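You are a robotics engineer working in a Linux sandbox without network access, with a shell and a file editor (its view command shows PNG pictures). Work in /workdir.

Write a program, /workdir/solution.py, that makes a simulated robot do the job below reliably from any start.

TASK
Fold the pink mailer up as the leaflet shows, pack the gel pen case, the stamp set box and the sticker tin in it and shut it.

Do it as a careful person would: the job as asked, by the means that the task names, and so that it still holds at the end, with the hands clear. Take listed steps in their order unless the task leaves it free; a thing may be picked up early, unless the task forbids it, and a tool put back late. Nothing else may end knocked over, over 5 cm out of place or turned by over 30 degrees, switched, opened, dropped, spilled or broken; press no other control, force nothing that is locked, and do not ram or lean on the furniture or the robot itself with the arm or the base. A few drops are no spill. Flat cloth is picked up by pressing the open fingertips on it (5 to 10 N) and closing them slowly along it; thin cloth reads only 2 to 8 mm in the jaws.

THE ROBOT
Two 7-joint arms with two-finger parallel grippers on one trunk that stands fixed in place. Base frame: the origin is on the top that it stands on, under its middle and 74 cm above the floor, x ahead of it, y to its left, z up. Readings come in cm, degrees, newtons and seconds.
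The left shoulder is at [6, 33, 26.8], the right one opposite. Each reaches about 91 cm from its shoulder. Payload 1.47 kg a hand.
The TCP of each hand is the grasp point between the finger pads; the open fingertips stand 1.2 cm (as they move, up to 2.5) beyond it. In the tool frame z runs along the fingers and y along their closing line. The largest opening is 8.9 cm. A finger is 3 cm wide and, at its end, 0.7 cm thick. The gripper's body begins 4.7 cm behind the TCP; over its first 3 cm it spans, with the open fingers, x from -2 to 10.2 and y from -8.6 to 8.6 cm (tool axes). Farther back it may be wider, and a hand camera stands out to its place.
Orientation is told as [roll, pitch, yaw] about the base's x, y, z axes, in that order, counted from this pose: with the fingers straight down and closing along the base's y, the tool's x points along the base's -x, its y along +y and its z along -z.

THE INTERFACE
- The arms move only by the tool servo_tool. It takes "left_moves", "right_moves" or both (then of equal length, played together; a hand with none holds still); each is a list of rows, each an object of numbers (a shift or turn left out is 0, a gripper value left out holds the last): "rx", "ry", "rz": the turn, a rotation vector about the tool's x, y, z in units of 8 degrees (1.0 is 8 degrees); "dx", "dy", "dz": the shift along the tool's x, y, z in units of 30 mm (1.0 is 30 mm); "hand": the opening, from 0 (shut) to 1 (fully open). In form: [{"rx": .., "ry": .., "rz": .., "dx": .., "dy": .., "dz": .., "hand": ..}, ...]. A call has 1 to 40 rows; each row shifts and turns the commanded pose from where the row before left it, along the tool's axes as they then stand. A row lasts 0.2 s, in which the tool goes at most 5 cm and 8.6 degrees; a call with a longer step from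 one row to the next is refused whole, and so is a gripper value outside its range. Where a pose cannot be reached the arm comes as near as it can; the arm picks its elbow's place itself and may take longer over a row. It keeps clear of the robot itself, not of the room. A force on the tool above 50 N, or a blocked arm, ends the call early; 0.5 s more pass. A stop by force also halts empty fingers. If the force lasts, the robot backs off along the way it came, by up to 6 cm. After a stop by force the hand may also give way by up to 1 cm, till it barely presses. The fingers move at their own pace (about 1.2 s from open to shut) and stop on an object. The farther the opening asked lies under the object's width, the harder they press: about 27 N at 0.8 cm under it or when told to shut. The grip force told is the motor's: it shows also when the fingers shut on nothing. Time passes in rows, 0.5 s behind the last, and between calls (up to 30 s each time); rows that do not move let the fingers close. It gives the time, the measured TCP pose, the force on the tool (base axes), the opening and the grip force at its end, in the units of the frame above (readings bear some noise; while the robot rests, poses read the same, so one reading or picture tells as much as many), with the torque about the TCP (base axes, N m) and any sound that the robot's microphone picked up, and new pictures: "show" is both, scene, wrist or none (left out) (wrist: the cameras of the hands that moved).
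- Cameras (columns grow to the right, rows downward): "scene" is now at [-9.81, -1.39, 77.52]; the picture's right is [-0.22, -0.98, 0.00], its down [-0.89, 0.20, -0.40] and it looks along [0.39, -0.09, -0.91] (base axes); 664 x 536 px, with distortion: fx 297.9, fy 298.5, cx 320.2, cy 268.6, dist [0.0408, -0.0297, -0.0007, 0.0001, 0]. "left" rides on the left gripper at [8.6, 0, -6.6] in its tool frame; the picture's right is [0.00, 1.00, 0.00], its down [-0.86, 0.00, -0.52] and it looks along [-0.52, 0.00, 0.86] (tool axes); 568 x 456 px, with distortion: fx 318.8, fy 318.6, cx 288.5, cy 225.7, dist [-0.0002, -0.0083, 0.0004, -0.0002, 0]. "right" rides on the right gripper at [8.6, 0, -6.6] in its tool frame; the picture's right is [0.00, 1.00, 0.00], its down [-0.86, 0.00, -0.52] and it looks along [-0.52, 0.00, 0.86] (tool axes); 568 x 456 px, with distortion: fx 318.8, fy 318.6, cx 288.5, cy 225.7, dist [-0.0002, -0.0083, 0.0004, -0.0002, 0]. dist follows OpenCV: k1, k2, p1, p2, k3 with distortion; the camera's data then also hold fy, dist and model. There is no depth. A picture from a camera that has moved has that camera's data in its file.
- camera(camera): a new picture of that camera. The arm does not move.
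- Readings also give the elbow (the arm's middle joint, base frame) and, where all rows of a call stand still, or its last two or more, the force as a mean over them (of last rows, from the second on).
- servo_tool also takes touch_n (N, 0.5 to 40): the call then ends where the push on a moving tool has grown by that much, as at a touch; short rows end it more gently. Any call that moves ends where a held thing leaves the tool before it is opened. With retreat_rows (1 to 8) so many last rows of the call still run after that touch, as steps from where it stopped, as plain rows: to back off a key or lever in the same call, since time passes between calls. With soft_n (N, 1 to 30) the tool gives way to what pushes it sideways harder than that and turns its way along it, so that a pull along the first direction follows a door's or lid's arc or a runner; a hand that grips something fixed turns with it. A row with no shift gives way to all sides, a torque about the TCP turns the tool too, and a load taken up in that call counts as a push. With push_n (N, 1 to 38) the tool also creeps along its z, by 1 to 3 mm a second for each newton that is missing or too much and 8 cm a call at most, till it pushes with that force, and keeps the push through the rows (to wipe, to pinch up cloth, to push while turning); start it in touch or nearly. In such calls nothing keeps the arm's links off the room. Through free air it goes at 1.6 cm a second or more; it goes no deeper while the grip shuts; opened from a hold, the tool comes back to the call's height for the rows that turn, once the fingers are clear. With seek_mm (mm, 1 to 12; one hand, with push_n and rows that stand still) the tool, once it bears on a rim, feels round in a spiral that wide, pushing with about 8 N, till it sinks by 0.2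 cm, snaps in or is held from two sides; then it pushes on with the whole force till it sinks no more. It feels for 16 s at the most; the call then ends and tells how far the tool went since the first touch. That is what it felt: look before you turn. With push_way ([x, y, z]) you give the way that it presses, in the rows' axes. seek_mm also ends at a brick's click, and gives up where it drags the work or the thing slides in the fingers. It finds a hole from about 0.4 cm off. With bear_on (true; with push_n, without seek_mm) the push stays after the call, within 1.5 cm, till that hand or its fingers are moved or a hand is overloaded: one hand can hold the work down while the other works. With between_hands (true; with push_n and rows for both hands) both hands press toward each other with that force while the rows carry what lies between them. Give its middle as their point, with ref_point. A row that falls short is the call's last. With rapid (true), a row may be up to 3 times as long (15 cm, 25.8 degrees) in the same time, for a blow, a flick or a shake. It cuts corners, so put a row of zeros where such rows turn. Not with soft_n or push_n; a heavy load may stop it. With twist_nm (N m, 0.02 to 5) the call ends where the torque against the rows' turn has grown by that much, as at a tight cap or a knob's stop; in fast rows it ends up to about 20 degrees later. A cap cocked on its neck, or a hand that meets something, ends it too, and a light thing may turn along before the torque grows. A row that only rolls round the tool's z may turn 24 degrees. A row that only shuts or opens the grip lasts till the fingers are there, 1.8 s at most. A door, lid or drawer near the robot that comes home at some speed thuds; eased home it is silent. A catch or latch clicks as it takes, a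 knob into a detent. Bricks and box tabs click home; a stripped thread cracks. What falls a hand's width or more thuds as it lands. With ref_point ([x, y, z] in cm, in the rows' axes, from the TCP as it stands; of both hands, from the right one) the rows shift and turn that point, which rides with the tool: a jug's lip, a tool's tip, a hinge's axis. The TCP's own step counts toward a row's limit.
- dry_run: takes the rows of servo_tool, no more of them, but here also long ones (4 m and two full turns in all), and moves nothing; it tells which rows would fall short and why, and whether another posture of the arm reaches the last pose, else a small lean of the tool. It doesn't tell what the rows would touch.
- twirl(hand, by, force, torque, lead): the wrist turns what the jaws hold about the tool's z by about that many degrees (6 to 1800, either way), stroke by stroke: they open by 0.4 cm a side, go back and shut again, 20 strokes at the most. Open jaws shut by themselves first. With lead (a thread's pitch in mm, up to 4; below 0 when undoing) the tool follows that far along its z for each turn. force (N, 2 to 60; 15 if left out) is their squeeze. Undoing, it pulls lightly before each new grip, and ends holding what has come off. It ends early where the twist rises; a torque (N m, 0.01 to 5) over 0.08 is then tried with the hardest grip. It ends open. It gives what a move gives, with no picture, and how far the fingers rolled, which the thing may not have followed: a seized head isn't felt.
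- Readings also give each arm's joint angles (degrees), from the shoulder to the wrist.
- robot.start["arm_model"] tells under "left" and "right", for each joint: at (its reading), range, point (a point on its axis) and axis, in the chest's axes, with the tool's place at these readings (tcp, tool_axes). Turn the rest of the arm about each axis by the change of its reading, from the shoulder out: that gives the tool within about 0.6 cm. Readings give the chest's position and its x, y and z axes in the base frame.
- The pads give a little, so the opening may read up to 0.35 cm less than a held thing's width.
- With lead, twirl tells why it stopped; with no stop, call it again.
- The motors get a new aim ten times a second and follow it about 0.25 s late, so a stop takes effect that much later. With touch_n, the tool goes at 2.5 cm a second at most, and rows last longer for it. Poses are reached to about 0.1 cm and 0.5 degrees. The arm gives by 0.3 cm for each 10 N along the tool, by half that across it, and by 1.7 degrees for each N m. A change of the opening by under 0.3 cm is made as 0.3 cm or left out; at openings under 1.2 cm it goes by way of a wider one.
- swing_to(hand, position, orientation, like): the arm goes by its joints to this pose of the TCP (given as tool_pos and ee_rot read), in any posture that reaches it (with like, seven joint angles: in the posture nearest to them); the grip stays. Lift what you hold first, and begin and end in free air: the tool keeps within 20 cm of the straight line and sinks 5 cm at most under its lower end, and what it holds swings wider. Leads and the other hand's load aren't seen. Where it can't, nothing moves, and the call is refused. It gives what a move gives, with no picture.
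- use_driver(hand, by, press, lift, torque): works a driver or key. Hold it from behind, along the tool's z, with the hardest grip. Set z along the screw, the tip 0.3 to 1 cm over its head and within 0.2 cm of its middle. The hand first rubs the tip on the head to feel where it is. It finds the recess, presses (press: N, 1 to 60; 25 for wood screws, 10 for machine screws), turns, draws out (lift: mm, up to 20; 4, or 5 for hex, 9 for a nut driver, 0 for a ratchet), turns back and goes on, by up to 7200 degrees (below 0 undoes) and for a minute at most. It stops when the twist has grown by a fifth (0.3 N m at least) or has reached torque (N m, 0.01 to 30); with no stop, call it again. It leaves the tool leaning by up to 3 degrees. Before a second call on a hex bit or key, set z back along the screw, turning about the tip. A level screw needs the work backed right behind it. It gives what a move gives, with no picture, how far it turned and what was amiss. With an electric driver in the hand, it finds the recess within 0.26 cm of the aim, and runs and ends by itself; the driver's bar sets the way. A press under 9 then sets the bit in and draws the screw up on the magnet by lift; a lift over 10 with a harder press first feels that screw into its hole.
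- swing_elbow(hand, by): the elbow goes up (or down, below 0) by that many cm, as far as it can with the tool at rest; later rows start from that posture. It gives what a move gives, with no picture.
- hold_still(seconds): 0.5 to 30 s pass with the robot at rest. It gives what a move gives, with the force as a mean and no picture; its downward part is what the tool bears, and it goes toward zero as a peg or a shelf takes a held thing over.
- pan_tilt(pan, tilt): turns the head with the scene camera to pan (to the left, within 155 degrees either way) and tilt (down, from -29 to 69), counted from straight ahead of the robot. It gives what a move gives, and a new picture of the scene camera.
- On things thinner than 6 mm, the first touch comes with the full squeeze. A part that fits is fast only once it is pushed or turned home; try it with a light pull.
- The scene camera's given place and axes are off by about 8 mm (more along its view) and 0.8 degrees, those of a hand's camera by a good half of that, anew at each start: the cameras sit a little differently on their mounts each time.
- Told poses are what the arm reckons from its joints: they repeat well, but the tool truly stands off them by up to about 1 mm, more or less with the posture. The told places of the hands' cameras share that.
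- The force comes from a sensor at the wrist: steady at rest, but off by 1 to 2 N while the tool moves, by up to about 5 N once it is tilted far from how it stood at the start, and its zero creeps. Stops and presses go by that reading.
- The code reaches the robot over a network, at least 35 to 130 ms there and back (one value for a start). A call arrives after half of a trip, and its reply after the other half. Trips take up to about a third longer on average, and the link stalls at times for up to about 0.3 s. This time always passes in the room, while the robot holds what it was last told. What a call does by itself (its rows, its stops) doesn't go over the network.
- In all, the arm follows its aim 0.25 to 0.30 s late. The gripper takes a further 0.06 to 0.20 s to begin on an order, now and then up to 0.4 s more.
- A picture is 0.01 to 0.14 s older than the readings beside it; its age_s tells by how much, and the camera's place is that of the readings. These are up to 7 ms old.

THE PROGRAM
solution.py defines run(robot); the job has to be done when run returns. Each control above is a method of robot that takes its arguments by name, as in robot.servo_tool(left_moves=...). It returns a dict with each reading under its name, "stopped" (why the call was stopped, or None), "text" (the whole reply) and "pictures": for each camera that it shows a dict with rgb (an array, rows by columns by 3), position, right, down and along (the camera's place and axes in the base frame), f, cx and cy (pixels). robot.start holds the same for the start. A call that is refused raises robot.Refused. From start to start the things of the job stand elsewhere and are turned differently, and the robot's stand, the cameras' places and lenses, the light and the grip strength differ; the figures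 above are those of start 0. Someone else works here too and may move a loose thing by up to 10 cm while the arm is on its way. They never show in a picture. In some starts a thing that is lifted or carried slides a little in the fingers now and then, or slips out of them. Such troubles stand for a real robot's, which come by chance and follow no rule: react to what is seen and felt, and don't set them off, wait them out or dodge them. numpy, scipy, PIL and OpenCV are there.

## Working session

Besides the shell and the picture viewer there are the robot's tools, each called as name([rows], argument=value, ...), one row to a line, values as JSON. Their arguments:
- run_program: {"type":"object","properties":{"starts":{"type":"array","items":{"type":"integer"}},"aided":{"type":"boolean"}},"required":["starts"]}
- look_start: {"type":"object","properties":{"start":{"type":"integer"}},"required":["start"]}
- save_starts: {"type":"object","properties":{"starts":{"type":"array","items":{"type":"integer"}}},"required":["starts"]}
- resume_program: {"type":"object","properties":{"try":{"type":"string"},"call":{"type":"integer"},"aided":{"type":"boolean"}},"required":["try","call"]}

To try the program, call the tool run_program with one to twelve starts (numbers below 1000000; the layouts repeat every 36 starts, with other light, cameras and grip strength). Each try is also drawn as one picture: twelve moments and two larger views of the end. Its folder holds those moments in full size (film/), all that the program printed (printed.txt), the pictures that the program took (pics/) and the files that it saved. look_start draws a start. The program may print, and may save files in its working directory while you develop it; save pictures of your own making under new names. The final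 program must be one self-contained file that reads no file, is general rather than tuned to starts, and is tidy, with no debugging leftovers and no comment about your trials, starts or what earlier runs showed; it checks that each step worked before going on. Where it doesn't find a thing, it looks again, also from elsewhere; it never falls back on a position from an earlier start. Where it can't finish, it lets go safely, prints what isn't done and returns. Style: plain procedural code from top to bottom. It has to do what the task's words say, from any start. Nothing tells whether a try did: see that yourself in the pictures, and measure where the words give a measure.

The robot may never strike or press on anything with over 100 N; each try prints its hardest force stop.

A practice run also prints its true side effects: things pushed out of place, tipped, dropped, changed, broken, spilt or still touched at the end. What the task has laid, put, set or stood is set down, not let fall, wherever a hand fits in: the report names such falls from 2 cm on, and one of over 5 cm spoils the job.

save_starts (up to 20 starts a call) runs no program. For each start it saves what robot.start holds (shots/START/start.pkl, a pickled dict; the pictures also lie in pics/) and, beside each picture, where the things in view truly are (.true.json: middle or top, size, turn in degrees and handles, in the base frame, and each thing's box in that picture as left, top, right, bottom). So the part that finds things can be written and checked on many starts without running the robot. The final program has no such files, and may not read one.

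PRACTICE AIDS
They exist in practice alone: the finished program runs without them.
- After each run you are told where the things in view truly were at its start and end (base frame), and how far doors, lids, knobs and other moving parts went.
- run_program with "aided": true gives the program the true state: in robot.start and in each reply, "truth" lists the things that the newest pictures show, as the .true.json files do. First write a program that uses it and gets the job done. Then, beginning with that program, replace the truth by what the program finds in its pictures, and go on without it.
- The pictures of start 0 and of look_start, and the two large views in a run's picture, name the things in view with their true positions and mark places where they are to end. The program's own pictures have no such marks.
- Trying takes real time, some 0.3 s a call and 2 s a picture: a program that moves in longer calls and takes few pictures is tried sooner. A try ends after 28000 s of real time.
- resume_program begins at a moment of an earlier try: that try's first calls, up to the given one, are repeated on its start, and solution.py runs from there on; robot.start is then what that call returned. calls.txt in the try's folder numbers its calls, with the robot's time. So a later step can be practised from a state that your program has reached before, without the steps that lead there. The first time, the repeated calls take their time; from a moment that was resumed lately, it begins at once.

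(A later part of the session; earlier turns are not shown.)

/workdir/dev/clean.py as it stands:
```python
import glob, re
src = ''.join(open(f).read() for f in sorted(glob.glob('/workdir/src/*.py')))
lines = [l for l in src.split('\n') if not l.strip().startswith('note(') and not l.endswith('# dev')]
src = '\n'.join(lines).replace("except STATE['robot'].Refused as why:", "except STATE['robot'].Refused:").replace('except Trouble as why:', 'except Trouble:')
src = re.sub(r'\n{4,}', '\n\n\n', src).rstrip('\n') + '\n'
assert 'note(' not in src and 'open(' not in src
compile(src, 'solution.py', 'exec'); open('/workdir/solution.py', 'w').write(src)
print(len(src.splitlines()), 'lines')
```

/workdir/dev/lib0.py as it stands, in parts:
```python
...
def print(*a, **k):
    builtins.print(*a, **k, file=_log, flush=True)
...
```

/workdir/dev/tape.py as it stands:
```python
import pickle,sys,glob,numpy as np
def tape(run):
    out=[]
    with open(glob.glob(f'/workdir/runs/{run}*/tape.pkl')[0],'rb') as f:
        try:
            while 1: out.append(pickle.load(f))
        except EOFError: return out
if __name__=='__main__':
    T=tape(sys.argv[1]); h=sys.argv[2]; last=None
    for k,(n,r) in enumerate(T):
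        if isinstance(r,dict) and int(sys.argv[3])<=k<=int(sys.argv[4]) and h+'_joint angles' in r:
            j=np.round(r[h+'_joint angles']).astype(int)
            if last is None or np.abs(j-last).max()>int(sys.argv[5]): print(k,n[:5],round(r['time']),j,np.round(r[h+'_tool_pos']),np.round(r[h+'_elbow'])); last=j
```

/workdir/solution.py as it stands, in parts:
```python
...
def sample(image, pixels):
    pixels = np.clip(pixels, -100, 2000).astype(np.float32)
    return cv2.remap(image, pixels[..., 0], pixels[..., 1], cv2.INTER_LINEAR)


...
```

```bash
cd /workdir; cat runs/113_start515/log.txt | cut -c1-260 | head -120; cat dev/dev.py | head -120; cat dev/q22.py dev/q25.py dev/rp.py
```

```text
[12s c5] survey [0.68, 0.64, 0.48]
[19s c9] survey [0.68, 0.67, 0.49]
[19s c9] == drag
[19s c9] lead left 111 [array([ 18., -16., -44.]), array([ 29., -23., -44.])] (np.float64(0.9), np.float64(0.0))
[31s c12] look l ok 0.90 moved(-0.2 -1.7 -0) | true (0.1 0.7 z0.2 y-0 t0)
[40s c17] stopped: stopped in row 13 (left hand): the held thing left the tool; the commanded pose is now the measured one
[44s c20] look l ok 0.95 moved(-2.7 -0.6 -4) | true (0.1 0.6 z0.2 y-0 t0)
[44s c20] lead right 30 [array([ 23., -21., -49.]), array([ 29., -23., -49.])] (np.float64(0.4), np.float64(0.1))
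[46s c22] look l ok 0.92 moved(-0.1 -0.1 -0) | true (0.3 0.8 z0.2 y-0 t0)
[55s c29] stopped: stopped in row 3 (left hand): the held thing left the tool; the commanded pose is now the measured one
[57s c31] look l ok 0.94 moved(-1.2 -0.5 -2) | true (0.2 0.7 z0.2 y-0 t0)
[57s c31] lead right 1 [array([ 27., -22., -51.])] (np.float64(0.4), np.float64(0.1))
[67s c34] untwist right [  4. -59. -26. 161. -12.  66. -48.] [-24. -48.  -3. 129.  12.  92. -65.]
[72s c38] look r ok 0.95 moved(0.2 1.1 -0) | true (0.0 -0.3 z0.2 y-0 t0)
[75s c40] look r ok 0.96 moved(0.4 -0.7 -0) | true (-0.4 0.3 z0.2 y0 t0)
[79s c41] untwist left [-14.  34.  82. 100. -20.  71. -69.] [ 49.  12.   2.  75.  15.  93. -89.]
[84s c45] look l ok 0.95 moved(-0.2 0.0 0) | true (-0.2 0.3 z0.2 y-0 t0)
[88s c47] look l ok 0.94 moved(-0.3 -0.1 -0) | true (0.1 0.4 z0.2 y-0 t0)
[88s c47] calibrated 4 0.94 {'left': array([ 0. ,  0.1, -1. , -0.1,  0.1,  0.2]), 'right': array([ 0.2,  0.2,  1.3, -0.2,  0. ,  0. ])}
[88s c47] == raise_front right
[88s c47]   pin 3 18 1.0 -4.5
[94s c48] untwist right [-54. -56.  57. 155.  48.  75. 108.] [-41. -42.  27. 118.  20. 103. 124.]
[101s c53] look r ok 0.91 moved(-0.3 -0.1 -0) | true (0.1 0.2 z0.2 y-0 t0)
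[108s c60] look r ok 0.88 moved(0.0 0.0 -0) | true (0.2 0.1 z0.2 y0 t0)
[113s c65]   on table False
[118s c69]   edge force 19.0 1.43
[130s c74] plan tuck 13 [array([30., -8., 15.])] (np.float64(1.8), np.float64(10.3))
[138s c75]   tilt 0.0
[143s c76] plan tuck 0 [] (np.float64(0.0), np.float64(10.2))
[143s c76] == raise_back right
[152s c79] look l ok 0.95 moved(-0.1 -0.3 0) | true (-0.0 0.1 z0.2 y-0 t0)
[152s c79]   pin back 2
[168s c89] stopped: stopped in row 6 (left hand): the arm was blocked (upper arm on something outside); the commanded pose is now the measured one
[171s c90]   tip 110 0.36 [1. 0. 1.]
[172s c91]   tip 120 0.36 [ 2.  1. 27.]
[179s c95] untwist left [ 115.   46. -119.  136. -114.  -81.  164.] [ 32. -41.  -1. 131.  17.  72.  44.]
[180s c96] short: left 4.1 [ 113.5   44.  -127.4  117.3 -121.1  -94.8  175.2] ['left hand out of reach, approached as far as the arm can: row 4 (row 4: joint 6, 7 at its end (1 is at the shoulder); short by 4.0 cm and 0.0 degrees)', "left joints allow a turn a
[187s c99] look l ok 0.87 moved(0.0 -0.1 0) back=48 | true (0.0 0.1 z0.2 y-0 t1) lfe=-16 back=46
[187s c99]   pin back 2
[205s c111] stopped: stopped in row 6 (left hand): the arm was blocked (upper arm on something outside); the commanded pose is now the measured one
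[208s c112]   tip 110 0.72 [ 1. -0.  3.]
[209s c113]   tip 120 0.72 [-2. -1. 12.]
[211s c114]   tip 130 0.72 [-4. -1. 11.]
[229s c119] untwist left [ 114.   48. -119.  136. -113.  -82.  163.] [ 32. -41.  -1. 131.  17.  72.  44.]
[231s c120] short: left 4.1 [ 113.4   44.3 -127.2  117.1 -121.1  -95.   175.5] ['left hand out of reach, approached as far as the arm can: row 4 (row 4: joint 6, 7 at its end (1 is at the shoulder); short by 4.1 cm and 0.0 degrees)', "left joints allow a turn 
[237s c123] look l ok 0.82 moved(0.1 -0.1 -0) back=63 | true (0.1 0.1 z0.4 y-0 t3) lfe=-17 back=64
[237s c123] plan inner 22 [array([29., 24., -9.])] (np.float64(2.5), np.float64(10.8))
[244s c124]   tilt 0.0
[247s c125] stopped: stopped in row 8 (left hand): the arm was blocked (forearm on something outside); the commanded pose is now the measured one
[248s c127] look l ok 0.86 moved(-0.1 0.1 0) back=62 | true (0.1 0.1 z0.4 y-1 t2) lfe=-17 back=64
[248s c127] == fold_ears left
[250s c128] stopped: stopped in row 9 (left hand): the force on the tool passed its limit at 57 N (the readings are from after the stop); the commanded pose is now the measured one
[250s c128] TROUBLE anew the left hand could not go its way
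[250s c128] == take_anew right
[264s c135] untwist right [ 92. -84. -55. 150. -46.  79.  64.] [ 14. -37.  -2. 126.  23.  87.   9.]
[269s c139] look r ok 0.90 moved(-1.5 -0.3 0) back=66 front=51 | true (-0.1 -0.0 z0.3 y0 t1) lfe=-13
[269s c139] == take_front right
[282s c145] plan inner 19 [array([30., 28., -8.])] (np.float64(2.1), np.float64(0.9))
[289s c146] stopped: stopped in row 2 (left hand): the arm was blocked (forearm on something outside); the commanded pose is now the measured one
[289s c146] TROUBLE anew the left hand could not get to its place
[289s c146] == take_anew right
[292s c147] stopped: stopped in row 2 (left hand): the arm was blocked (forearm on something outside); the commanded pose is now the measured one
[292s c147] TROUBLE anew the left hand could not get to its place
[292s c147] == take_anew right
[300s c153] look r ok 0.90 moved(-1.9 -0.0 -0) back=69 front=53 | true (0.0 0.0 z0.3 y-0 t1) lfe=-12
[300s c153] == take_front right
[313s c159] plan inner 19 [array([30., 28., -9.])] (np.float64(2.2), np.float64(1.0))
[320s c160] stopped: stopped in row 2 (left hand): the arm was blocked (forearm on something outside); the commanded pose is now the measured one
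[320s c160] TROUBLE anew the left hand could not get to its place
[320s c160] == take_anew right
[322s c161] stopped: stopped in row 2 (left hand): the arm was blocked (forearm on something outside); the commanded pose is now the measured one
[322s c161] TROUBLE anew the left hand could not get to its place
[322s c161] TROUBLE the left hand could not get to its place

import builtins, pickle, time as _time
_log = open('log.txt', 'w')
NCALL = [0]
def note(*a):
    if TAPE: return
    builtins.print(f"[{STATE['reply'].get('time', 0):.0f}s c{NCALL[0]}]", *a, file=_log, flush=True)
TRACED = ('raise_front', 'raise_back', 'fold_ears', 'take_ears', 'roll_side', 'pinch_side', 'take_anew', 'take_front', 'bend_lid_back', 'pack_item', 'shut', 'fold_wing', 'tuck_flap', 'press_lid', 'drag')
LIMIT = 860; REPLAY = None; WATCH = (); TAPE = []; STAGE = ['']
def _pack(out):
    if isinstance(out, dict) and out.get('pictures'):
        return dict(out, pictures={k: dict(p, rgb=cv2.imencode('.png', p['rgb'])[1].tobytes()) for k, p in out['pictures'].items()})
    return out
def _unpack(out):
    if isinstance(out, dict) and out.get('pictures'):
        return dict(out, pictures={k: dict(p, rgb=cv2.imdecode(np.frombuffer(p['rgb'], np.uint8), 1)) for k, p in out['pictures'].items()})
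    return out
def _record(n, out):
    with open('tape.pkl', 'ab') as f: pickle.dump((n, out), f)
class Spy:
    def __init__(s, r): s.r = r; s.Refused = r.Refused; s.start = r.start
    def __getattr__(s, n):
        f = getattr(s.r, n)
        def g(**k):
            while TAPE and TAPE[0][0] == 'peek': _record(*TAPE.pop(0)); NCALL[0] += 1
            NCALL[0] += 1
            if not TAPE and STATE['reply'].get('time', 0) > LIMIT: raise _Stop
            if TAPE:
                m, out = TAPE.pop(0); assert m == n, (m, n, NCALL); _record(m, out); out = _unpack(out)
                if not TAPE: builtins.print('--- live', NCALL[0], STATE['reply']['time'], s.r.start.get('time'), file=_log, flush=True)
                if isinstance(out, str): raise s.Refused(out)
            else:
                try: out = f(**k)
                except s.Refused as why: _record(n, str(why)); raise
                _record(n, _pack(out))
            if n == 'camera': STATE['truth'] = out.get('truth', [])
            return out
        return g
def begin(robot):
    start = robot.start
    if REPLAY:
        import glob
        with open(glob.glob(f'/workdir/runs/{REPLAY[0]}*/tape.pkl')[0], 'rb') as f: TAPE.extend(pickle.load(f) for _ in range(REPLAY[1] + 1))
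        start = _unpack(TAPE.pop(0)[1])
    _record('start', _pack(start))
    STATE.update(robot=Spy(robot), reply=start, clicks=0, folds={}, items={}, pinch=4.0, mount={hand: np.zeros(6) for hand in HANDS})
    load_arms(start)
    STATE['aim'] = {h: (measured(h), opening(h)) for h in HANDS}
def peek(tag='', camera='scene'):
    if TAPE: return
    NCALL[0] += 1; STATE['truth'] = STATE['robot'].r.camera(camera=camera).get('truth', []); _record('peek', None)
    B = STATE['box']; s = ' ' + tag
    for h in HANDS:
        p = apply(inverse(B) @ measured(h), [0, 0, tip_length(opening(h))]); f = B[:3, :3].T @ force(h)
        s += f' {h[0].upper()}({p[0]:.1f} {p[1]:.1f} {p[2]:.2f} w{opening(h):.1f} F {f[0]:.0f} {f[1]:.0f} {f[2]:.0f})'
    note(s, _off(B), *[f'{_short(k)}={v:.{1 if k in ("front", "back") else 0}f}' for k, v in sorted(true_folds().items()) if abs(v - STATE['folds'].get(k, 0)) > 2.5 or k in ('front', 'back')])
_move_hands = move_hands
def move_hands(ways, *a, **k):
    if TAPE or STAGE[-1] not in WATCH: return _move_hands(ways, *a, **k)
    for targets in zip(*ways.values()):
        ok = _move_hands({h: [t] for h, t in zip(ways, targets)}, *a, **k); peek()
        if not ok: return False
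    return True
def true_folds():
    out = {}
    for t in STATE.get('truth', []):
        if 'now' in t:
            n = t['name'][12:].replace('left', '#').replace('right', 'left').replace('#', 'right')
            for a, b in (('front wall', 'front'), ('back wall', 'back'), ('tuck flap', 'tuck'), ('outer wall', 'outer'), ('inner wall', 'inner'), ('wall top', 'top'), ('lid wing', 'wing')): n = n.replace(a, b)
            out[n] = t['now']
    return out
_short = lambda k: "".join(w[0] for w in k.split()) if " " in k else k
def _off(B, name='pink mailer', turn_=90):
    m = next((t for t in STATE.get('truth', []) if t['name'] == name), None)
    if not m: return '?'
    c = apply(inverse(B), m['centre']); return f"({c[0]:.1f} {c[1]:.1f} z{m['centre'][2]:.1f} y{(m['yaw']-turn_-yaw_of(B)+90)%180-90:.0f} t{m['tilt']})"
def check_item(name, I, off): note('  item fit', round(STATE['fit'], 2), 'off', round(off, 1), 'true at', _off(I, name, 0))
_take = take_picture
def take_picture(hand):
    p = _take(hand); q = {k: v for k, v in p.items() if k not in ('rgb', 'red', 'blue', 'light', 'pink', 'free')}
    import sys; fr = sys._getframe(1); names = []
    while fr and len(names) < 4: names.append(f'{fr.f_code.co_name}'); fr = fr.f_back
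    q.update(png=cv2.imencode('.png', p['rgb'])[1].tobytes(), tag='<'.join(n for n in names if n not in ('look', '_look', 'check')), call=NCALL[0], truth=STATE['truth'], folds=true_folds(), box=STATE.get('box'), guess=dict(STATE['folds']), mount=dict(STATE['mount']))
    with open('shots.pkl', 'ab') as f: pickle.dump(q, f)
    return p
_look = look
def look(hand, loose=(), picture=None):
    before = STATE['box']; ok = _look(hand, loose, picture); d = inverse(before) @ STATE['box']; tf = true_folds()
    note(f"look {hand[0]} {'ok' if ok else 'BAD'} {STATE['share']:.2f} moved({d[0,3]:.1f} {d[1,3]:.1f} {yaw_of(d):.0f})", *[f"{_short(n)}={STATE['folds'].get(n, 0):.0f}" for n in loose], '| true', _off(STATE['box']),
         *[f'{_short(k)}={v:.0f}' for k, v in tf.items() if k in loose or abs(v - STATE['folds'].get(k, 0)) > 4])
    return ok
def _traced(name):
    f = globals()[name]
    def g(*a, **k):
        if name in (STOP or "").split(",") and not TAPE: raise _Stop
        note('==', name, *[x for x in a if isinstance(x, str)]); STAGE.append(name)
        try: return f(*a, **k)
        finally: STAGE.pop()
    globals()[name] = g
for _n in TRACED: 
    if _n in globals(): _traced(_n)
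STOP = None
class _Stop(Exception): pass
_run = run
def run(robot):
    try: _run(robot)
    except _Stop: builtins.print('dev stop')
from rp import *
for run in sys.argv[1:]:
  B=surveyed(run); print(run,f(B))
  spots,frames=grid_round(flat_pose(44,-10,0))
  x,y,yaw=spots.reshape(-1,3).T
  out=[(B,FLAT)]
  for lead in HANDS:
    cl=closing_unease(lead,frames); wa=walls_unease(lead,frames); ti=tipping_unease(lead,frames).min(0)
    for nm,c,l in (('flat',ti,FLAT),('walled',wa,WALLED),('formed',cl,FORMED)):
        cr=crowding(frames,l); t=c+cr+(yaw/25)**2; k=t.argmin(); print(lead,nm,f(frames[k]),round(c[k],1),round(cr[k],1),'closing',round(cl[k],1))
        if lead=='right' and l!=FORMED: out.append((frames[k],l))
  draw(out)
from rp import *
from tape import tape
run=sys.argv[1]; T=tape(run); STATE['reply']=T[0][1]; load_arms(T[0][1])
for k in range(int(sys.argv[2]),int(sys.argv[3])):
    r=T[k][1]
    if isinstance(r,dict) and 'left_elbow' in r and T[k][0]!='camera':
        _,p,_=forward('left',np.array(r['left_joint angles'])); print(k,T[k][0][:3],np.round(r['left_joint angles']).astype(int),'elbow',np.round(p[3]),'j5',np.round(p[4]),'j6',np.round(p[5]),'tool',np.round(r['left_tool_pos']),(r['stopped'] or '')[30:90])
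# replays a run's survey through the present source
from off import *
import pickle
def _unpack(out):
    if isinstance(out, dict) and out.get('pictures'):
        return dict(out, pictures={k: dict(p, rgb=cv2.imdecode(np.frombuffer(p['rgb'], np.uint8), 1)) for k, p in out['pictures'].items()})
    return out
class Fake:
    class Refused(Exception): pass
    def __init__(s,run):
        s.f=open(glob.glob(f'/workdir/runs/{run}*/tape.pkl')[0],'rb'); s.start=_unpack(pickle.load(s.f)[1])
    def __getattr__(s,n):
        def g(**k):
            m,out=pickle.load(s.f); assert m==n,(m,n)
            if isinstance(out,str): raise s.Refused(out)
            return _unpack(out)
        return g
def surveyed(run):
    import os
    c=f'/tmp/sv_{run}.pkl'
    if os.path.exists(c): STATE.update(pickle.load(open(c,'rb'))); return STATE['box']
    begin(Fake(run)); survey(); pickle.dump({k:v for k,v in STATE.items() if k!='robot'},open(c,'wb')); return STATE['box']
f=lambda B:f'({B[0,3]:3.0f} {B[1,3]:3.0f} {yaw_of(B):3.0f})'
def draw(frames,names=FLAT,path='/workdir/v/a.png'):
    r=STATE['room']; im=np.full(r['table'].shape+(3,),200,np.uint8); im[r['table']<0]=40; im[r['low']<0]=(60,160,220); im[r['tall']<0]=(200,80,80)
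    im=cv2.resize(im,None,fx=5,fy=5,interpolation=0)
    px=lambda p:np.round((np.asarray(p)[...,:2]-MAP_CORNER)*5).astype(np.int32)
    sw=im.shape[0]==MAP_SIZE[0]*5
    q=(lambda p:px(p)[...,::-1]) if sw else px
    for x,y,rr in COLUMNS: cv2.circle(im,tuple(map(int,q([x,y]))),int(rr*5),(0,0,0),2)
    for B,nm in frames:
        for n,P in PANELS.items():
            if any(w in n for w in nm): cv2.polylines(im,[np.ascontiguousarray(q(apply(B,[(*p,0) for p in P[3]])))],True,(0,0,255),1)
    cv2.imwrite(path,im[::-1,::-1] if sw else im.transpose(1,0,2)[::-1,::-1])
```

look_start(start=551)

```text
time: 0.0
left_tool_pos: [42.93, 17.33, 26.16]
left_ee_rot: [0.1, 0.0, -0.1]
left_wrist_force: [0.0, 0.0, 0.0]
left_ft_torque: [0.0, 0.0, 0.0]
left_gripper_width: 8.87
left_gripper_force: 0.1
left_joint angles: [30.3, -14.4, -6.6, 126.3, -1.8, 68.1, -155.5]
left_elbow: [4.4, 34.59, 56.49]
right_tool_pos: [40.12, -23.17, 27.15]
right_ee_rot: [0.0, -0.1, -0.1]
right_wrist_force: [0.0, 0.0, 0.0]
right_ft_torque: [0.0, 0.0, 0.0]
right_gripper_width: 8.87
right_gripper_force: 0.0
right_joint angles: [63.8, -32.0, -39.0, 132.1, -20.2, 74.7, -145.1]
right_elbow: [3.6, -45.29, 53.8]
chest position: [-0.0, 0.01, 26.81]
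chest axes: [[1.0, 0.0002, 0.0], [-0.0002, 1.0, 0.0], [0.0, 0.0, 1.0]]
head pan, tilt: [-7.3, 63.5]
pictures: runs/115_start551/pics/000_scene.png, runs/115_start551/pics/000_right.png, runs/115_start551/pics/000_left.png
```

View /workdir/runs/115_start551/pics/000_scene.png

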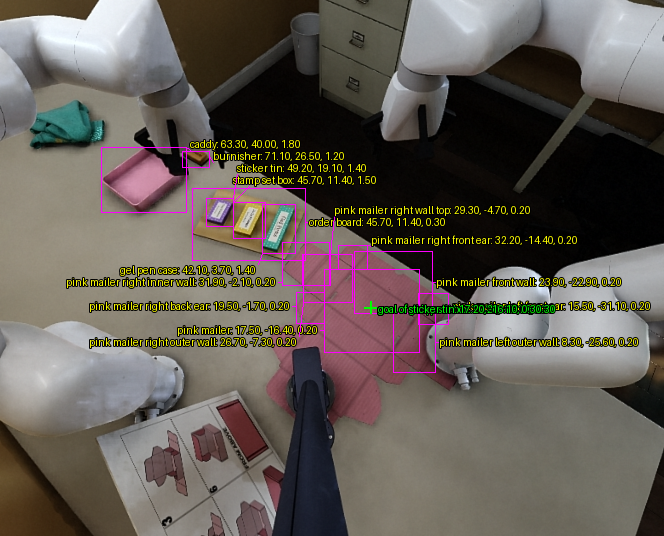

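```bash
cd /workdir/dev; python3 q25.py 113_start515 74 165 | cut -c1-220; python3 q22.py 113_start515; ls ../runs/113_start515/film
```

```text
74 ser [ 53  12   1 128  59  34 -16] elbow [13. 24. 54.] j5 [29.  1. 33.] j6 [29.  1. 33.] tool [ 32. -13.  12.] 
75 ser [ 46  33  -6  72  28  82 -16] elbow [21. 19. 49.] j5 [47. -4. 48.] j6 [47. -4. 48.] tool [ 45. -15.  24.] 
76 ser [ 36 -42  -4 157  19  47  38] elbow [-7. 43. 52.] j5 [22. 23. 45.] j6 [22. 23. 45.] tool [31. 11. 24.] 
77 ser [ 36 -42  -4 157  19  47  38] elbow [-6. 43. 52.] j5 [22. 23. 45.] j6 [22. 23. 45.] tool [31. 11. 24.] 
78 ser [ 36 -42  -4 157  19  47  38] elbow [-6. 43. 52.] j5 [22. 23. 45.] j6 [22. 23. 45.] tool [31. 11. 24.] 
80 ser [ 58 -15  29 177  26 -30  -1] elbow [ 2. 34. 56.] j5 [ 7. 17. 26.] j6 [ 7. 17. 26.] tool [18. -3. 15.] 
81 ser [ 57  35  25 167  22 -71  -8] elbow [15. 14. 48.] j5 [ 6. 17. 14.] j6 [ 6. 17. 14.] tool [18. -3.  3.] 
82 ser [ 58  37  24 167  22 -73  -8] elbow [16. 14. 47.] j5 [ 6. 17. 14.] j6 [ 6. 17. 14.] tool [18. -3.  3.] 
83 ser [ 58  37  24 167  22 -73  -8] elbow [16. 14. 47.] j5 [ 6. 17. 14.] j6 [ 6. 17. 14.] tool [18. -3.  3.] 
84 ser [ 58  37  24 167  22 -74  -8] elbow [16. 14. 47.] j5 [ 6. 17. 14.] j6 [ 6. 17. 14.] tool [18. -3.  3.] 
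85 ser [ 58  37  24 167  22 -74  -8] elbow [15. 13. 47.] j5 [ 6. 17. 14.] j6 [ 6. 17. 14.] tool [18. -3.  3.] 
86 ser [ 58  37  24 167  22 -74  -8] elbow [15. 13. 47.] j5 [ 6. 17. 14.] j6 [ 6. 17. 14.] tool [18. -3.  3.] 
87 ser [ 58  37  24 167  22 -74  -8] elbow [15. 13. 47.] j5 [ 6. 17. 14.] j6 [ 6. 17. 14.] tool [18. -3.  3.] 
88 ser [ 58  37  24 167  22 -74  -8] elbow [15. 13. 47.] j5 [ 6. 17. 14.] j6 [ 6. 17. 14.] tool [18. -3.  3.] 
89 ser [ 174   72 -103  182  -50  -63   88] elbow [-21.  25.  37.] j5 [13. 22. 28.] j6 [13. 22. 28.] tool [14.  2. 12.] the arm was blocked (upper arm on something outside); the co
90 ser [ 119   49 -130  141 -119  -86  160] elbow [-0. 14. 49.] j5 [32. 28. 47.] j6 [32. 28. 47.] tool [28. 14. 26.] 
91 ser [ 119   49 -130  141 -120  -86  160] elbow [-0. 14. 49.] j5 [32. 28. 48.] j6 [32. 28. 48.] tool [28. 14. 26.] 
92 ser [ 119   49 -130  141 -120  -86  160] elbow [-0. 14. 49.] j5 [32. 28. 48.] j6 [32. 28. 48.] tool [28. 14. 26.] 
93 ser [ 119   49 -130  141 -120  -86  160] elbow [-0. 14. 48.] j5 [32. 28. 48.] j6 [32. 28. 48.] tool [28. 14. 26.] 
94 ser [ 119   49 -130  141 -120  -86  160] elbow [-0. 14. 48.] j5 [32. 28. 48.] j6 [32. 28. 48.] tool [28. 14. 26.] 
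95 ser [ 115   46 -119  136 -114  -81  164] elbow [ 2. 13. 49.] j5 [35. 24. 46.] j6 [35. 24. 46.] tool [31. 10. 24.] 
96 ser [ 114   44 -127  117 -121  -95  175] elbow [ 3. 15. 50.] j5 [36. 23. 58.] j6 [36. 23. 58.] tool [31. 11. 36.] 
97 swi [ 31 -42   0 132  18  72  43] elbow [-7. 41. 52.] j5 [22. 24. 60.] j6 [22. 24. 60.] tool [31. 10. 40.] 
98 ser [ 32 -41   1 156  23  48  35] elbow [-7. 41. 52.] j5 [22. 23. 45.] j6 [22. 23. 45.] tool [31. 10. 24.] 
100 ser [ 67 -13  22 176  31 -32  -5] elbow [ 3. 34. 56.] j5 [ 6. 17. 26.] j6 [ 6. 17. 26.] tool [18. -3. 15.] 
101 ser [ 65  33  17 168  20 -70  -3] elbow [13. 14. 49.] j5 [ 7. 17. 14.] j6 [ 7. 17. 14.] tool [18. -3.  3.] 
102 ser [ 66  35  17 167  20 -71  -3] elbow [13. 13. 48.] j5 [ 7. 17. 14.] j6 [ 7. 17. 14.] tool [18. -3.  3.] 
103 ser [ 65  35  17 167  20 -72  -3] elbow [13. 13. 48.] j5 [ 7. 17. 14.] j6 [ 7. 17. 14.] tool [18. -3.  3.] 
104 ser [ 66  35  17 167  20 -72  -3] elbow [13. 13. 48.] j5 [ 7. 17. 14.] j6 [ 7. 17. 14.] tool [18. -3.  3.] 
105 ser [ 66  35  17 167  20 -72  -3] elbow [13. 13. 48.] j5 [ 7. 17. 14.] j6 [ 7. 17. 14.] tool [18. -3.  3.] 
106 ser [ 66  35  17 167  20 -72  -3] elbow [13. 13. 48.] j5 [ 7. 17. 14.] j6 [ 7. 17. 14.] tool [18. -3.  3.] 
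107 ser [ 66  35  17 167  20 -72  -3] elbow [13. 13. 48.] j5 [ 7. 17. 14.] j6 [ 7. 17. 14.] tool [18. -3.  3.] 
108 ser [ 66  36  17 167  20 -72  -3] elbow [13. 13. 48.] j5 [ 7. 17. 14.] j6 [ 7. 17. 14.] tool [18. -3.  3.] 
109 ser [ 66  35  17 167  20 -72  -3] elbow [13. 13. 48.] j5 [ 7. 17. 14.] j6 [ 7. 17. 14.] tool [18. -3.  3.] 
110 ser [ 66  35  17 167  21 -72  -3] elbow [13. 13. 48.] j5 [ 7. 17. 14.] j6 [ 7. 17. 14.] tool [18. -3.  3.] 
111 ser [ 175   73 -104  182  -52  -64   90] elbow [-21.  25.  37.] j5 [13. 22. 28.] j6 [13. 22. 28.] tool [14.  2. 12.] the arm was blocked (upper arm on something outside); the co
112 ser [ 118   50 -130  141 -119  -87  159] elbow [ 0. 13. 48.] j5 [32. 28. 47.] j6 [32. 28. 47.] tool [28. 14. 26.] 
113 ser [ 118   50 -130  142 -119  -87  159] elbow [ 0. 13. 48.] j5 [32. 28. 47.] j6 [32. 28. 47.] tool [28. 14. 26.] 
114 ser [ 118   50 -130  142 -119  -87  159] elbow [ 0. 13. 48.] j5 [32. 28. 47.] j6 [32. 28. 47.] tool [28. 14. 26.] 
115 ser [ 118   50 -130  142 -119  -87  159] elbow [ 0. 13. 48.] j5 [32. 28. 47.] j6 [32. 28. 47.] tool [28. 14. 26.] 
116 hol [ 118   50 -130  142 -119  -87  159] elbow [ 0. 13. 48.] j5 [32. 28. 47.] j6 [32. 28. 47.] tool [28. 14. 26.] 
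117 ser [ 118   50 -130  142 -119  -87  159] elbow [ 0. 13. 48.] j5 [32. 28. 47.] j6 [32. 28. 47.] tool [28. 14. 26.] 
118 ser [ 118   50 -130  142 -119  -87  159] elbow [ 0. 13. 48.] j5 [32. 28. 47.] j6 [32. 28. 47.] tool [28. 14. 26.] 
119 ser [ 114   48 -119  136 -113  -82  163] elbow [ 2. 13. 48.] j5 [35. 24. 46.] j6 [35. 24. 46.] tool [31. 10. 24.] 
120 ser [ 113   44 -127  117 -121  -95  176] elbow [ 3. 15. 50.] j5 [36. 23. 58.] j6 [36. 23. 58.] tool [31. 10. 36.] 
121 swi [ 31 -41   0 131  18  73  44] elbow [-7. 41. 52.] j5 [22. 23. 60.] j6 [22. 23. 60.] tool [31. 10. 40.] 
122 ser [ 32 -41   1 156  23  48  36] elbow [-7. 41. 52.] j5 [22. 23. 45.] j6 [22. 23. 45.] tool [31. 10. 24.] 
124 ser [ 32 -41   1 156  23  48  36] elbow [-7. 41. 52.] j5 [22. 22. 45.] j6 [22. 22. 45.] tool [32. 10. 24.] 
125 ser [ 24 -46  -9 157  19  62  12] elbow [-10.  41.  51.] j5 [23. 30. 46.] j6 [23. 30. 46.] tool [31. 18. 24.] the arm was blocked (forearm on something outside); the comm
126 ser [ 24 -47  -9 157  19  62  12] elbow [-10.  41.  51.] j5 [23. 30. 46.] j6 [23. 30. 46.] tool [31. 18. 24.] 
128 ser [ 68  -1 -65 161  83  53 -67] elbow [11. 33. 56.] j5 [30. 32. 26.] j6 [30. 32. 26.] tool [34. 16.  6.] the force on the tool passed its limit at 57 N (the readings
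129 ser [ 67  -1 -65 161  82  53 -67] elbow [11. 33. 56.] j5 [30. 32. 27.] j6 [30. 32. 27.] tool [34. 17.  6.] 
130 ser [ 49 -30 -47 166  54  40 -36] elbow [ 1. 44. 54.] j5 [27. 33. 32.] j6 [27. 33. 32.] tool [34. 16. 14.] 
131 ser [ 24 -48  -8 158  19  62  13] elbow [-10.  41.  50.] j5 [23. 30. 46.] j6 [23. 30. 46.] tool [31. 18. 24.] 
132 ser [ 24 -47  -8 157  19  62  13] elbow [-10.  41.  50.] j5 [23. 30. 46.] j6 [23. 30. 46.] tool [31. 18. 24.] 
133 ser [ 24 -47  -9 157  19  62  13] elbow [-10.  41.  50.] j5 [23. 30. 46.] j6 [23. 30. 46.] tool [31. 18. 24.] 
134 ser [ 24 -47  -8 157  19  62  13] elbow [-10.  41.  50.] j5 [23. 30. 46.] j6 [23. 30. 46.] tool [31. 18. 24.] 
135 ser [ 24 -47  -8 157  19  62  13] elbow [-10.  41.  50.] j5 [23. 30. 46.] j6 [23. 30. 46.] tool [31. 18. 24.] 
136 ser [ 24 -47  -8 157  19  62  13] elbow [-10.  41.  50.] j5 [23. 30. 46.] j6 [23. 30. 46.] tool [31. 18. 24.] 
137 swi [ 24 -47  -8 157  19  62  13] elbow [-10.  41.  50.] j5 [23. 30. 46.] j6 [23. 30. 46.] tool [31. 18. 24.] 
138 ser [ 24 -47  -8 157  19  62  13] elbow [-10.  41.  50.] j5 [23. 30. 46.] j6 [23. 30. 46.] tool [31. 18. 24.] 
140 ser [ 24 -47  -8 157  19  62  13] elbow [-10.  41.  50.] j5 [23. 30. 46.] j6 [23. 30. 46.] tool [31. 18. 24.] 
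141 ser [ 24 -47  -8 157  19  62  13] elbow [-10.  41.  50.] j5 [23. 30. 46.] j6 [23. 30. 46.] tool [31. 18. 24.] 
142 ser [ 24 -47  -8 157  19  62  13] elbow [-10.  41.  50.] j5 [23. 30. 46.] j6 [23. 30. 46.] tool [31. 18. 24.] 
143 ser [ 24 -47  -8 157  19  62  13] elbow [-10.  41.  50.] j5 [23. 30. 46.] j6 [23. 30. 46.] tool [31. 18. 24.] 
144 ser [ 24 -47  -8 157  19  62  13] elbow [-10.  41.  50.] j5 [23. 30. 46.] j6 [23. 30. 46.] tool [31. 18. 24.] 
145 ser [ 24 -47  -8 157  19  62  13] elbow [-10.  41.  50.] j5 [23. 30. 46.] j6 [23. 30. 46.] tool [31. 18. 24.] 
146 ser [ 19 -48  -4 158  23  64  10] elbow [-11.  39.  50.] j5 [22. 29. 46.] j6 [22. 29. 46.] tool [30. 18. 24.] the arm was blocked (forearm on something outside); the comm
147 ser [ 14 -49   0 158  26  66   8] elbow [-12.  38.  50.] j5 [22. 29. 46.] j6 [22. 29. 46.] tool [30. 18. 24.] the arm was blocked (forearm on something outside); the comm
148 ser [ 14 -51   0 159  26  66   8] elbow [-13.  38.  49.] j5 [21. 29. 46.] j6 [21. 29. 46.] tool [29. 18. 24.] 
149 ser [ 14 -51   0 159  26  66   8] elbow [-13.  38.  49.] j5 [21. 29. 46.] j6 [21. 29. 46.] tool [29. 18. 24.] 
150 ser [ 14 -51   0 159  26  66   8] elbow [-13.  38.  49.] j5 [21. 29. 46.] j6 [21. 29. 46.] tool [29. 18. 24.] 
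151 ser [ 14 -51   0 159  26  66   8] elbow [-13.  38.  49.] j5 [21. 29. 46.] j6 [21. 29. 46.] tool [29. 18. 24.] 
152 ser [ 14 -51   0 159  26  66   8] elbow [-13.  38.  49.] j5 [21. 29. 46.] j6 [21. 29. 46.] tool [29. 18. 24.] 
154 ser [ 14 -51   0 159  26  66   9] elbow [-13.  38.  49.] j5 [21. 29. 46.] j6 [21. 29. 46.] tool [29. 18. 24.] 
155 ser [ 14 -51   0 159  26  66   8] elbow [-13.  38.  49.] j5 [21. 29. 46.] j6 [21. 29. 46.] tool [29. 18. 24.] 
156 ser [ 14 -51   0 159  26  66   8] elbow [-13.  38.  49.] j5 [21. 29. 46.] j6 [21. 29. 46.] tool [29. 18. 24.] 
157 ser [ 14 -51   0 159  26  66   8] elbow [-13.  38.  49.] j5 [21. 29. 46.] j6 [21. 29. 46.] tool [29. 18. 24.] 
158 ser [ 14 -51   0 159  26  66   8] elbow [-13.  38.  49.] j5 [21. 29. 46.] j6 [21. 29. 46.] tool [29. 18. 24.] 
159 ser [ 14 -51   0 159  26  66   8] elbow [-13.  38.  49.] j5 [21. 29. 46.] j6 [21. 29. 46.] tool [29. 18. 24.] 
160 ser [  8 -52   5 159  30  69   5] elbow [-14.  35.  49.] j5 [21. 29. 46.] j6 [21. 29. 46.] tool [29. 18. 24.] the arm was blocked (forearm on something outside); the comm
161 ser [  5 -55   8 160  32  72   5] elbow [-15.  34.  48.] j5 [19. 28. 46.] j6 [19. 28. 46.] tool [28. 18. 24.] the arm was blocked (forearm on something outside); the comm
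162 ser [  5 -55   8 160  32  72   5] elbow [-15.  34.  48.] j5 [20. 28. 46.] j6 [20. 28. 46.] tool [28. 18. 24.] 
163 ser [  5 -55   8 160  32  72   5] elbow [-15.  34.  48.] j5 [20. 28. 46.] j6 [20. 28. 46.] tool [28. 18. 24.] 
164 ser [  5 -55   8 160  32  72   5] elbow [-15.  34.  48.] j5 [20. 28. 46.] j6 [20. 28. 46.] tool [28. 18. 24.] 
survey [0.68, 0.64, 0.48]
survey [0.68, 0.67, 0.49]
113_start515 ( 18 -16 -44)
left flat ( 30  -4  54) 0.6 0.0 closing 302.1
left walled ( 30  23  -6) 3.3 4.1 closing 30.7
left formed ( 32  23 -18) 7.8 0.0 closing 7.8
right flat ( 34  -6  48) 0.0 0.0 closing 51.9
right walled ( 30  23 -12) 13.9 0.6 closing 25.1
right formed ( 32  23 -18) 3.2 0.0 closing 3.2
00_0s.png
01_19s.png
02_42s.png
03_60s.png
04_83s.png
05_105s.png
06_124s.png
07_168s.png
08_198s.png
09_236s.png
10_293s.png
11_327s.png
```

```bash
cd /workdir/dev; cp -r ../src ../src_bak_1300; python3 clean.py; python3 -c "
import random
s=random.SystemRandom().sample(range(1000,1000000),12); print(s,[k%36 for k in s])"; python3 -m pyflakes ../solution.py 2>&1 | head
```

```text
1910 lines
[192016, 589386, 937485, 738896, 954413, 291876, 872445, 121709, 593433, 32402, 217743, 274725] [28, 30, 9, 32, 17, 24, 21, 29, 9, 2, 15, 9]
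python3.13: No module named pyflakes
```

run_program(starts=[192016,589386,937485,738896,954413,291876,872445,121709,593433,32402,217743,274725], aided=false)

```text
start 192016: the program ran to its end; ended at 586 s after 308 calls; force stops 0; side effects: none; picture: runs/116_start192016/film.png
truly, at the start (base frame, cm): pink mailer middle [36.3, -36.5, 0.2], turned 127.0 degrees; gel pen case middle [31.9, -6.4, 1.4], turned -100.0 degrees; pink mailer inside top [35.9, -36.7, 0.3], turned 127.0 degrees; stamp set box middle [23.6, -4.9, 1.5], turned -100.0 degrees; sticker tin middle [15.2, -3.4, 1.4], turned -100.0 degrees; pink mailer right front ear middle [36.4, -21.6, 0.2], turned to -0.0 degrees (shut 90.0, open 0.0); pink mailer left back ear middle [36.1, -51.3, 0.2], turned to 0.0 degrees (shut 90.0, open 0.0); pink mailer left outer wall middle [44.0, -46.9, 0.2], turned to -0.0 degrees (shut 90.0, open 0.0); order board middle [23.6, -4.9, 0.3], turned -100.0 degrees; pink mailer left wall top middle [46.2, -49.8, 0.2], turned to -0.0 degrees (shut 90.0, open 0.0); pink mailer left inner wall middle [48.3, -52.7, 0.2], turned to 0.0 degrees (shut 90.0, open 0.0); pink mailer left lid wing middle [28.3, -56.0, 0.2], turned to 0.0 degrees (shut 90.0, open 0.0); pink mailer back wall middle [28.9, -41.9, 0.2], turned to -0.0 degrees (shut 90.0, open 0.0); pink mailer front wall middle [43.5, -31.0, 0.2], turned to 0.0 degrees (shut 90.0, open 0.0); pink mailer left front ear middle [50.5, -40.6, 0.2], turned to -0.0 degrees (shut 90.0, open 0.0); pink mailer right inner wall middle [24.2, -20.2, 0.2], turned to 0.0 degrees (shut 90.0, open 0.0)
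truly, at the end (base frame, cm): pink mailer middle [42.8, -30.8, 0.2], turned 90.0 degrees; stamp set box middle [43.6, -30.7, 2.8], turned 90.0 degrees; sticker tin middle [43.0, -30.6, 4.4], turned 90.0 degrees; pink mailer right wall top middle [42.8, -21.6, 6.9], turned to 87.3 degrees (shut 90.0, open 0.0); pink mailer right lid wing middle [42.5, -22.6, 4.3], turned to 94.3 degrees (shut 90.0, open 0.0); pink mailer right inner wall middle [42.8, -21.9, 3.6], turned to 92.1 degrees (shut 90.0, open 0.0); pink mailer right outer wall middle [42.8, -21.2, 3.5], turned to 89.6 degrees (shut 90.0, open 0.0); pink mailer lid middle [42.6, -30.8, 6.8], turned to 91.2 degrees (shut 90.0, open 0.0); pink mailer tuck flap middle [48.2, -30.8, 3.7], turned to 88.3 degrees (shut 90.0, open 0.0); pink mailer front wall middle [48.6, -30.8, 3.5], turned to 90.4 degrees (shut 90.0, open 0.0); pink mailer back wall middle [37.0, -30.9, 3.5], turned to 89.4 degrees (shut 90.0, open 0.0); pink mailer left wall top middle [42.9, -40.1, 6.9], turned to 90.6 degrees (shut 90.0, open 0.0); pink mailer left outer wall middle [42.9, -40.4, 3.5], turned to 89.6 degrees (shut 90.0, open 0.0); pink mailer left lid wing middle [42.6, -38.9, 4.3], turned to 99.5 degrees (shut 90.0, open 0.0); pink mailer left inner wall middle [42.9, -39.7, 3.6], turned to 88.8 degrees (shut 90.0, open 0.0); pink mailer left back ear middle [39.7, -40.1, 3.4], turned to 89.5 degrees (shut 90.0, open 0.0)
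truly, parts that move: pink mailer right front ear turns from 90 (shut) to 0 (open) degrees: -0 at the start, -0 to 165.7 on the way, 89.5 at the end; pink mailer left back ear turns from 90 (shut) to 0 (open) degrees: 0 at the start, -0.5 to 157.6 on the way, 89.5 at the end; pink mailer left outer wall turns from 90 (shut) to 0 (open) degrees: -0 at the start, -1.9 to 89.9 on the way, 89.6 at the end; pink mailer left wall top turns from 90 (shut) to 0 (open) degrees: -0 at the start, -0 to 92.6 on the way, 90.6 at the end; pink mailer left inner wall turns from 90 (shut) to 0 (open) degrees: 0 at the start, 0 to 108.5 on the way, 88.8 at the end; pink mailer left lid wing turns from 90 (shut) to 0 (open) degrees: 0 at the start, 0 to 172 on the way, 99.5 at the end; pink mailer back wall turns from 90 (shut) to 0 (open) degrees: -0 at the start, -0 to 137.2 on the way, 89.4 at the end; pink mailer front wall turns from 90 (shut) to 0 (open) degrees: 0 at the start, -43.9 to 91.1 on the way, 90.4 at the end
Done: the mailer is folded, packed and shut.

start 589386: the program ran to its end; ended at 489 s after 255 calls; force stops 1, the hardest at 50 N; side effects: none; picture: runs/116_start589386/film.png
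truly, at the start (base frame, cm): pink mailer middle [35.4, -51.0, 0.2], turned 59.0 degrees; gel pen case middle [18.0, -21.5, 1.4], turned -175.0 degrees; pink mailer inside top [35.1, -50.8, 0.3], turned 59.0 degrees; stamp set box middle [17.2, -13.0, 1.5], turned -175.0 degrees; sticker tin middle [16.5, -4.6, 1.4], turned -175.0 degrees; pink mailer back wall middle [27.6, -46.3, 0.2], turned to -0.0 degrees (shut 90.0, open 0.0); pink mailer right back ear middle [33.8, -36.2, 0.2], turned to 0.0 degrees (shut 90.0, open 0.0); pink mailer right outer wall middle [42.1, -39.8, 0.2], turned to -0.0 degrees (shut 90.0, open 0.0); pink mailer right wall top middle [43.9, -36.7, 0.2], turned to -0.0 degrees (shut 90.0, open 0.0); pink mailer lid middle [19.9, -41.7, 0.2], turned to -0.0 degrees (shut 90.0, open 0.0); pink mailer front wall middle [43.2, -55.6, 0.2], turned to 0.0 degrees (shut 90.0, open 0.0); pink mailer right lid wing middle [25.5, -32.3, 0.2], turned to 0.0 degrees (shut 90.0, open 0.0); pink mailer right front ear middle [49.2, -45.4, 0.2], turned to -0.0 degrees (shut 90.0, open 0.0); pink mailer left back ear middle [21.7, -56.5, 0.2], turned to 0.0 degrees (shut 90.0, open 0.0); pink mailer left outer wall middle [28.8, -62.1, 0.2], turned to -0.0 degrees (shut 90.0, open 0.0); pink mailer right inner wall middle [45.8, -33.6, 0.2], turned to 0.0 degrees (shut 90.0, open 0.0)
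truly, at the end (base frame, cm): pink mailer middle [20.0, -43.6, 0.3], turned 66.0 degrees; gel pen case middle [16.9, -20.5, 1.4], turned 152.0 degrees; pink mailer inside top [19.6, -43.4, 0.4], turned 66.0 degrees; stamp set box middle [17.2, -13.0, 1.5], turned -175.0 degrees; sticker tin middle [16.5, -4.5, 1.4], turned -175.0 degrees; pink mailer right front ear middle [28.8, -37.5, 4.5], turned to 92.0 degrees (shut 90.0, open 0.0); pink mailer front wall middle [27.1, -46.7, 3.0], turned to 53.5 degrees (shut 90.0, open 0.0); pink mailer right back ear middle [20.1, -33.6, 4.1], turned to 91.3 degrees (shut 90.0, open 0.0); pink mailer right outer wall middle [25.2, -31.7, 0.6], turned to 1.6 degrees (shut 90.0, open 0.0); pink mailer left front ear middle [21.4, -54.4, 4.3], turned to 89.5 degrees (shut 90.0, open 0.0); pink mailer right lid wing middle [16.5, -30.3, 12.4], turned to 0.9 degrees (shut 90.0, open 0.0); pink mailer lid middle [12.1, -40.3, 12.2], turned to -0.7 degrees (shut 90.0, open 0.0); pink mailer back wall middle [14.0, -41.0, 3.6], turned to 77.0 degrees (shut 90.0, open 0.0); pink mailer right wall top middle [26.7, -28.4, 0.7], turned to 0.9 degrees (shut 90.0, open 0.0); pink mailer tuck flap middle [10.3, -39.6, 20.6], turned to 2.7 degrees (shut 90.0, open 0.0); pink mailer right inner wall middle [28.2, -25.0, 1.0], turned to 1.0 degrees (shut 90.0, open 0.0)
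truly, parts that move: pink mailer back wall turns from 90 (shut) to 0 (open) degrees: -0 at the start, -0 to 137.1 on the way, 77 at the end; pink mailer right back ear turns from 90 (shut) to 0 (open) degrees: 0 at the start, 0 to 160.4 on the way, 91.3 at the end; pink mailer right outer wall turns from 90 (shut) to 0 (open) degrees: -0 at the start, -1.4 to 8.4 on the way, 1.6 at the end; pink mailer right wall top turns from 90 (shut) to 0 (open) degrees: -0 at the start, -0 to 4.1 on the way, 0.9 at the end; pink mailer lid turns from 90 (shut) to 0 (open) degrees: -0 at the start, -14.1 to 1.9 on the way, -0.7 at the end; pink mailer front wall turns from 90 (shut) to 0 (open) degrees: 0 at the start, -43.1 to 92.4 on the way, 53.5 at the end; pink mailer right lid wing turns from 90 (shut) to 0 (open) degrees: 0 at the start, 0 to 1.1 on the way, 0.9 at the end; pink mailer right front ear turns from 90 (shut) to 0 (open) degrees: -0 at the start, -0 to 161.4 on the way, 92 at the end
Not done: folding the mailer, packing it, shutting it; the left hand could not go its way.

start 937485: the program ran to its end; ended at 588 s after 302 calls; force stops 0; side effects: none; picture: runs/116_start937485/film.png
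truly, at the start (base frame, cm): pink mailer middle [39.5, -24.0, 0.2], turned 97.0 degrees; gel pen case middle [17.6, 19.8, 1.4], turned -2.0 degrees; pink mailer inside top [39.2, -24.0, 0.3], turned 97.0 degrees; stamp set box middle [17.4, 11.3, 1.5], turned -2.0 degrees; sticker tin middle [17.1, 2.8, 1.4], turned -2.0 degrees; pink mailer right inner wall middle [37.2, -3.8, 0.2], turned to 0.0 degrees (shut 90.0, open 0.0); pink mailer back wall middle [30.5, -25.0, 0.2], turned to -0.0 degrees (shut 90.0, open 0.0); pink mailer right wall top middle [37.6, -7.4, 0.2], turned to 0.0 degrees (shut 90.0, open 0.0); pink mailer left outer wall middle [41.1, -36.8, 0.2], turned to -0.0 degrees (shut 90.0, open 0.0); pink mailer left back ear middle [32.0, -36.7, 0.2], turned to 0.0 degrees (shut 90.0, open 0.0); pink mailer front wall middle [48.6, -22.9, 0.2], turned to -0.0 degrees (shut 90.0, open 0.0); pink mailer right front ear middle [47.1, -11.2, 0.2], turned to -0.0 degrees (shut 90.0, open 0.0); pink mailer left wall top middle [41.5, -40.5, 0.2], turned to 0.0 degrees (shut 90.0, open 0.0); pink mailer left front ear middle [49.8, -34.6, 0.2], turned to -0.0 degrees (shut 90.0, open 0.0); pink mailer right outer wall middle [38.0, -11.1, 0.2], turned to -0.0 degrees (shut 90.0, open 0.0); pink mailer right back ear middle [29.3, -13.3, 0.2], turned to 0.0 degrees (shut 90.0, open 0.0)
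truly, at the end (base frame, cm): pink mailer middle [44.9, -21.3, 0.2], turned 90.0 degrees; gel pen case middle [45.9, -21.0, 1.1], turned 90.0 degrees; pink mailer inside top [44.5, -21.3, 0.3], turned 90.0 degrees; stamp set box middle [45.4, -21.2, 2.8], turned 90.0 degrees; sticker tin middle [44.9, -21.2, 4.4], turned -90.0 degrees; pink mailer right wall top middle [44.8, -12.0, 6.9], turned to 85.8 degrees (shut 90.0, open 0.0); pink mailer right lid wing middle [44.6, -13.0, 4.3], turned to 94.2 degrees (shut 90.0, open 0.0); pink mailer right inner wall middle [44.8, -12.4, 3.6], turned to 93.6 degrees (shut 90.0, open 0.0); pink mailer right outer wall middle [44.8, -11.7, 3.5], turned to 89.6 degrees (shut 90.0, open 0.0); pink mailer lid middle [44.7, -21.3, 6.8], turned to 91.5 degrees (shut 90.0, open 0.0); pink mailer tuck flap middle [50.3, -21.2, 3.6], turned to 88.1 degrees (shut 90.0, open 0.0); pink mailer front wall middle [50.6, -21.2, 3.5], turned to 90.4 degrees (shut 90.0, open 0.0); pink mailer back wall middle [39.1, -21.3, 3.5], turned to 89.6 degrees (shut 90.0, open 0.0); pink mailer left wall top middle [44.9, -30.5, 6.9], turned to 87.7 degrees (shut 90.0, open 0.0); pink mailer left outer wall middle [44.9, -30.9, 3.5], turned to 89.6 degrees (shut 90.0, open 0.0); pink mailer left lid wing middle [44.7, -29.4, 4.3], turned to 98.4 degrees (shut 90.0, open 0.0)
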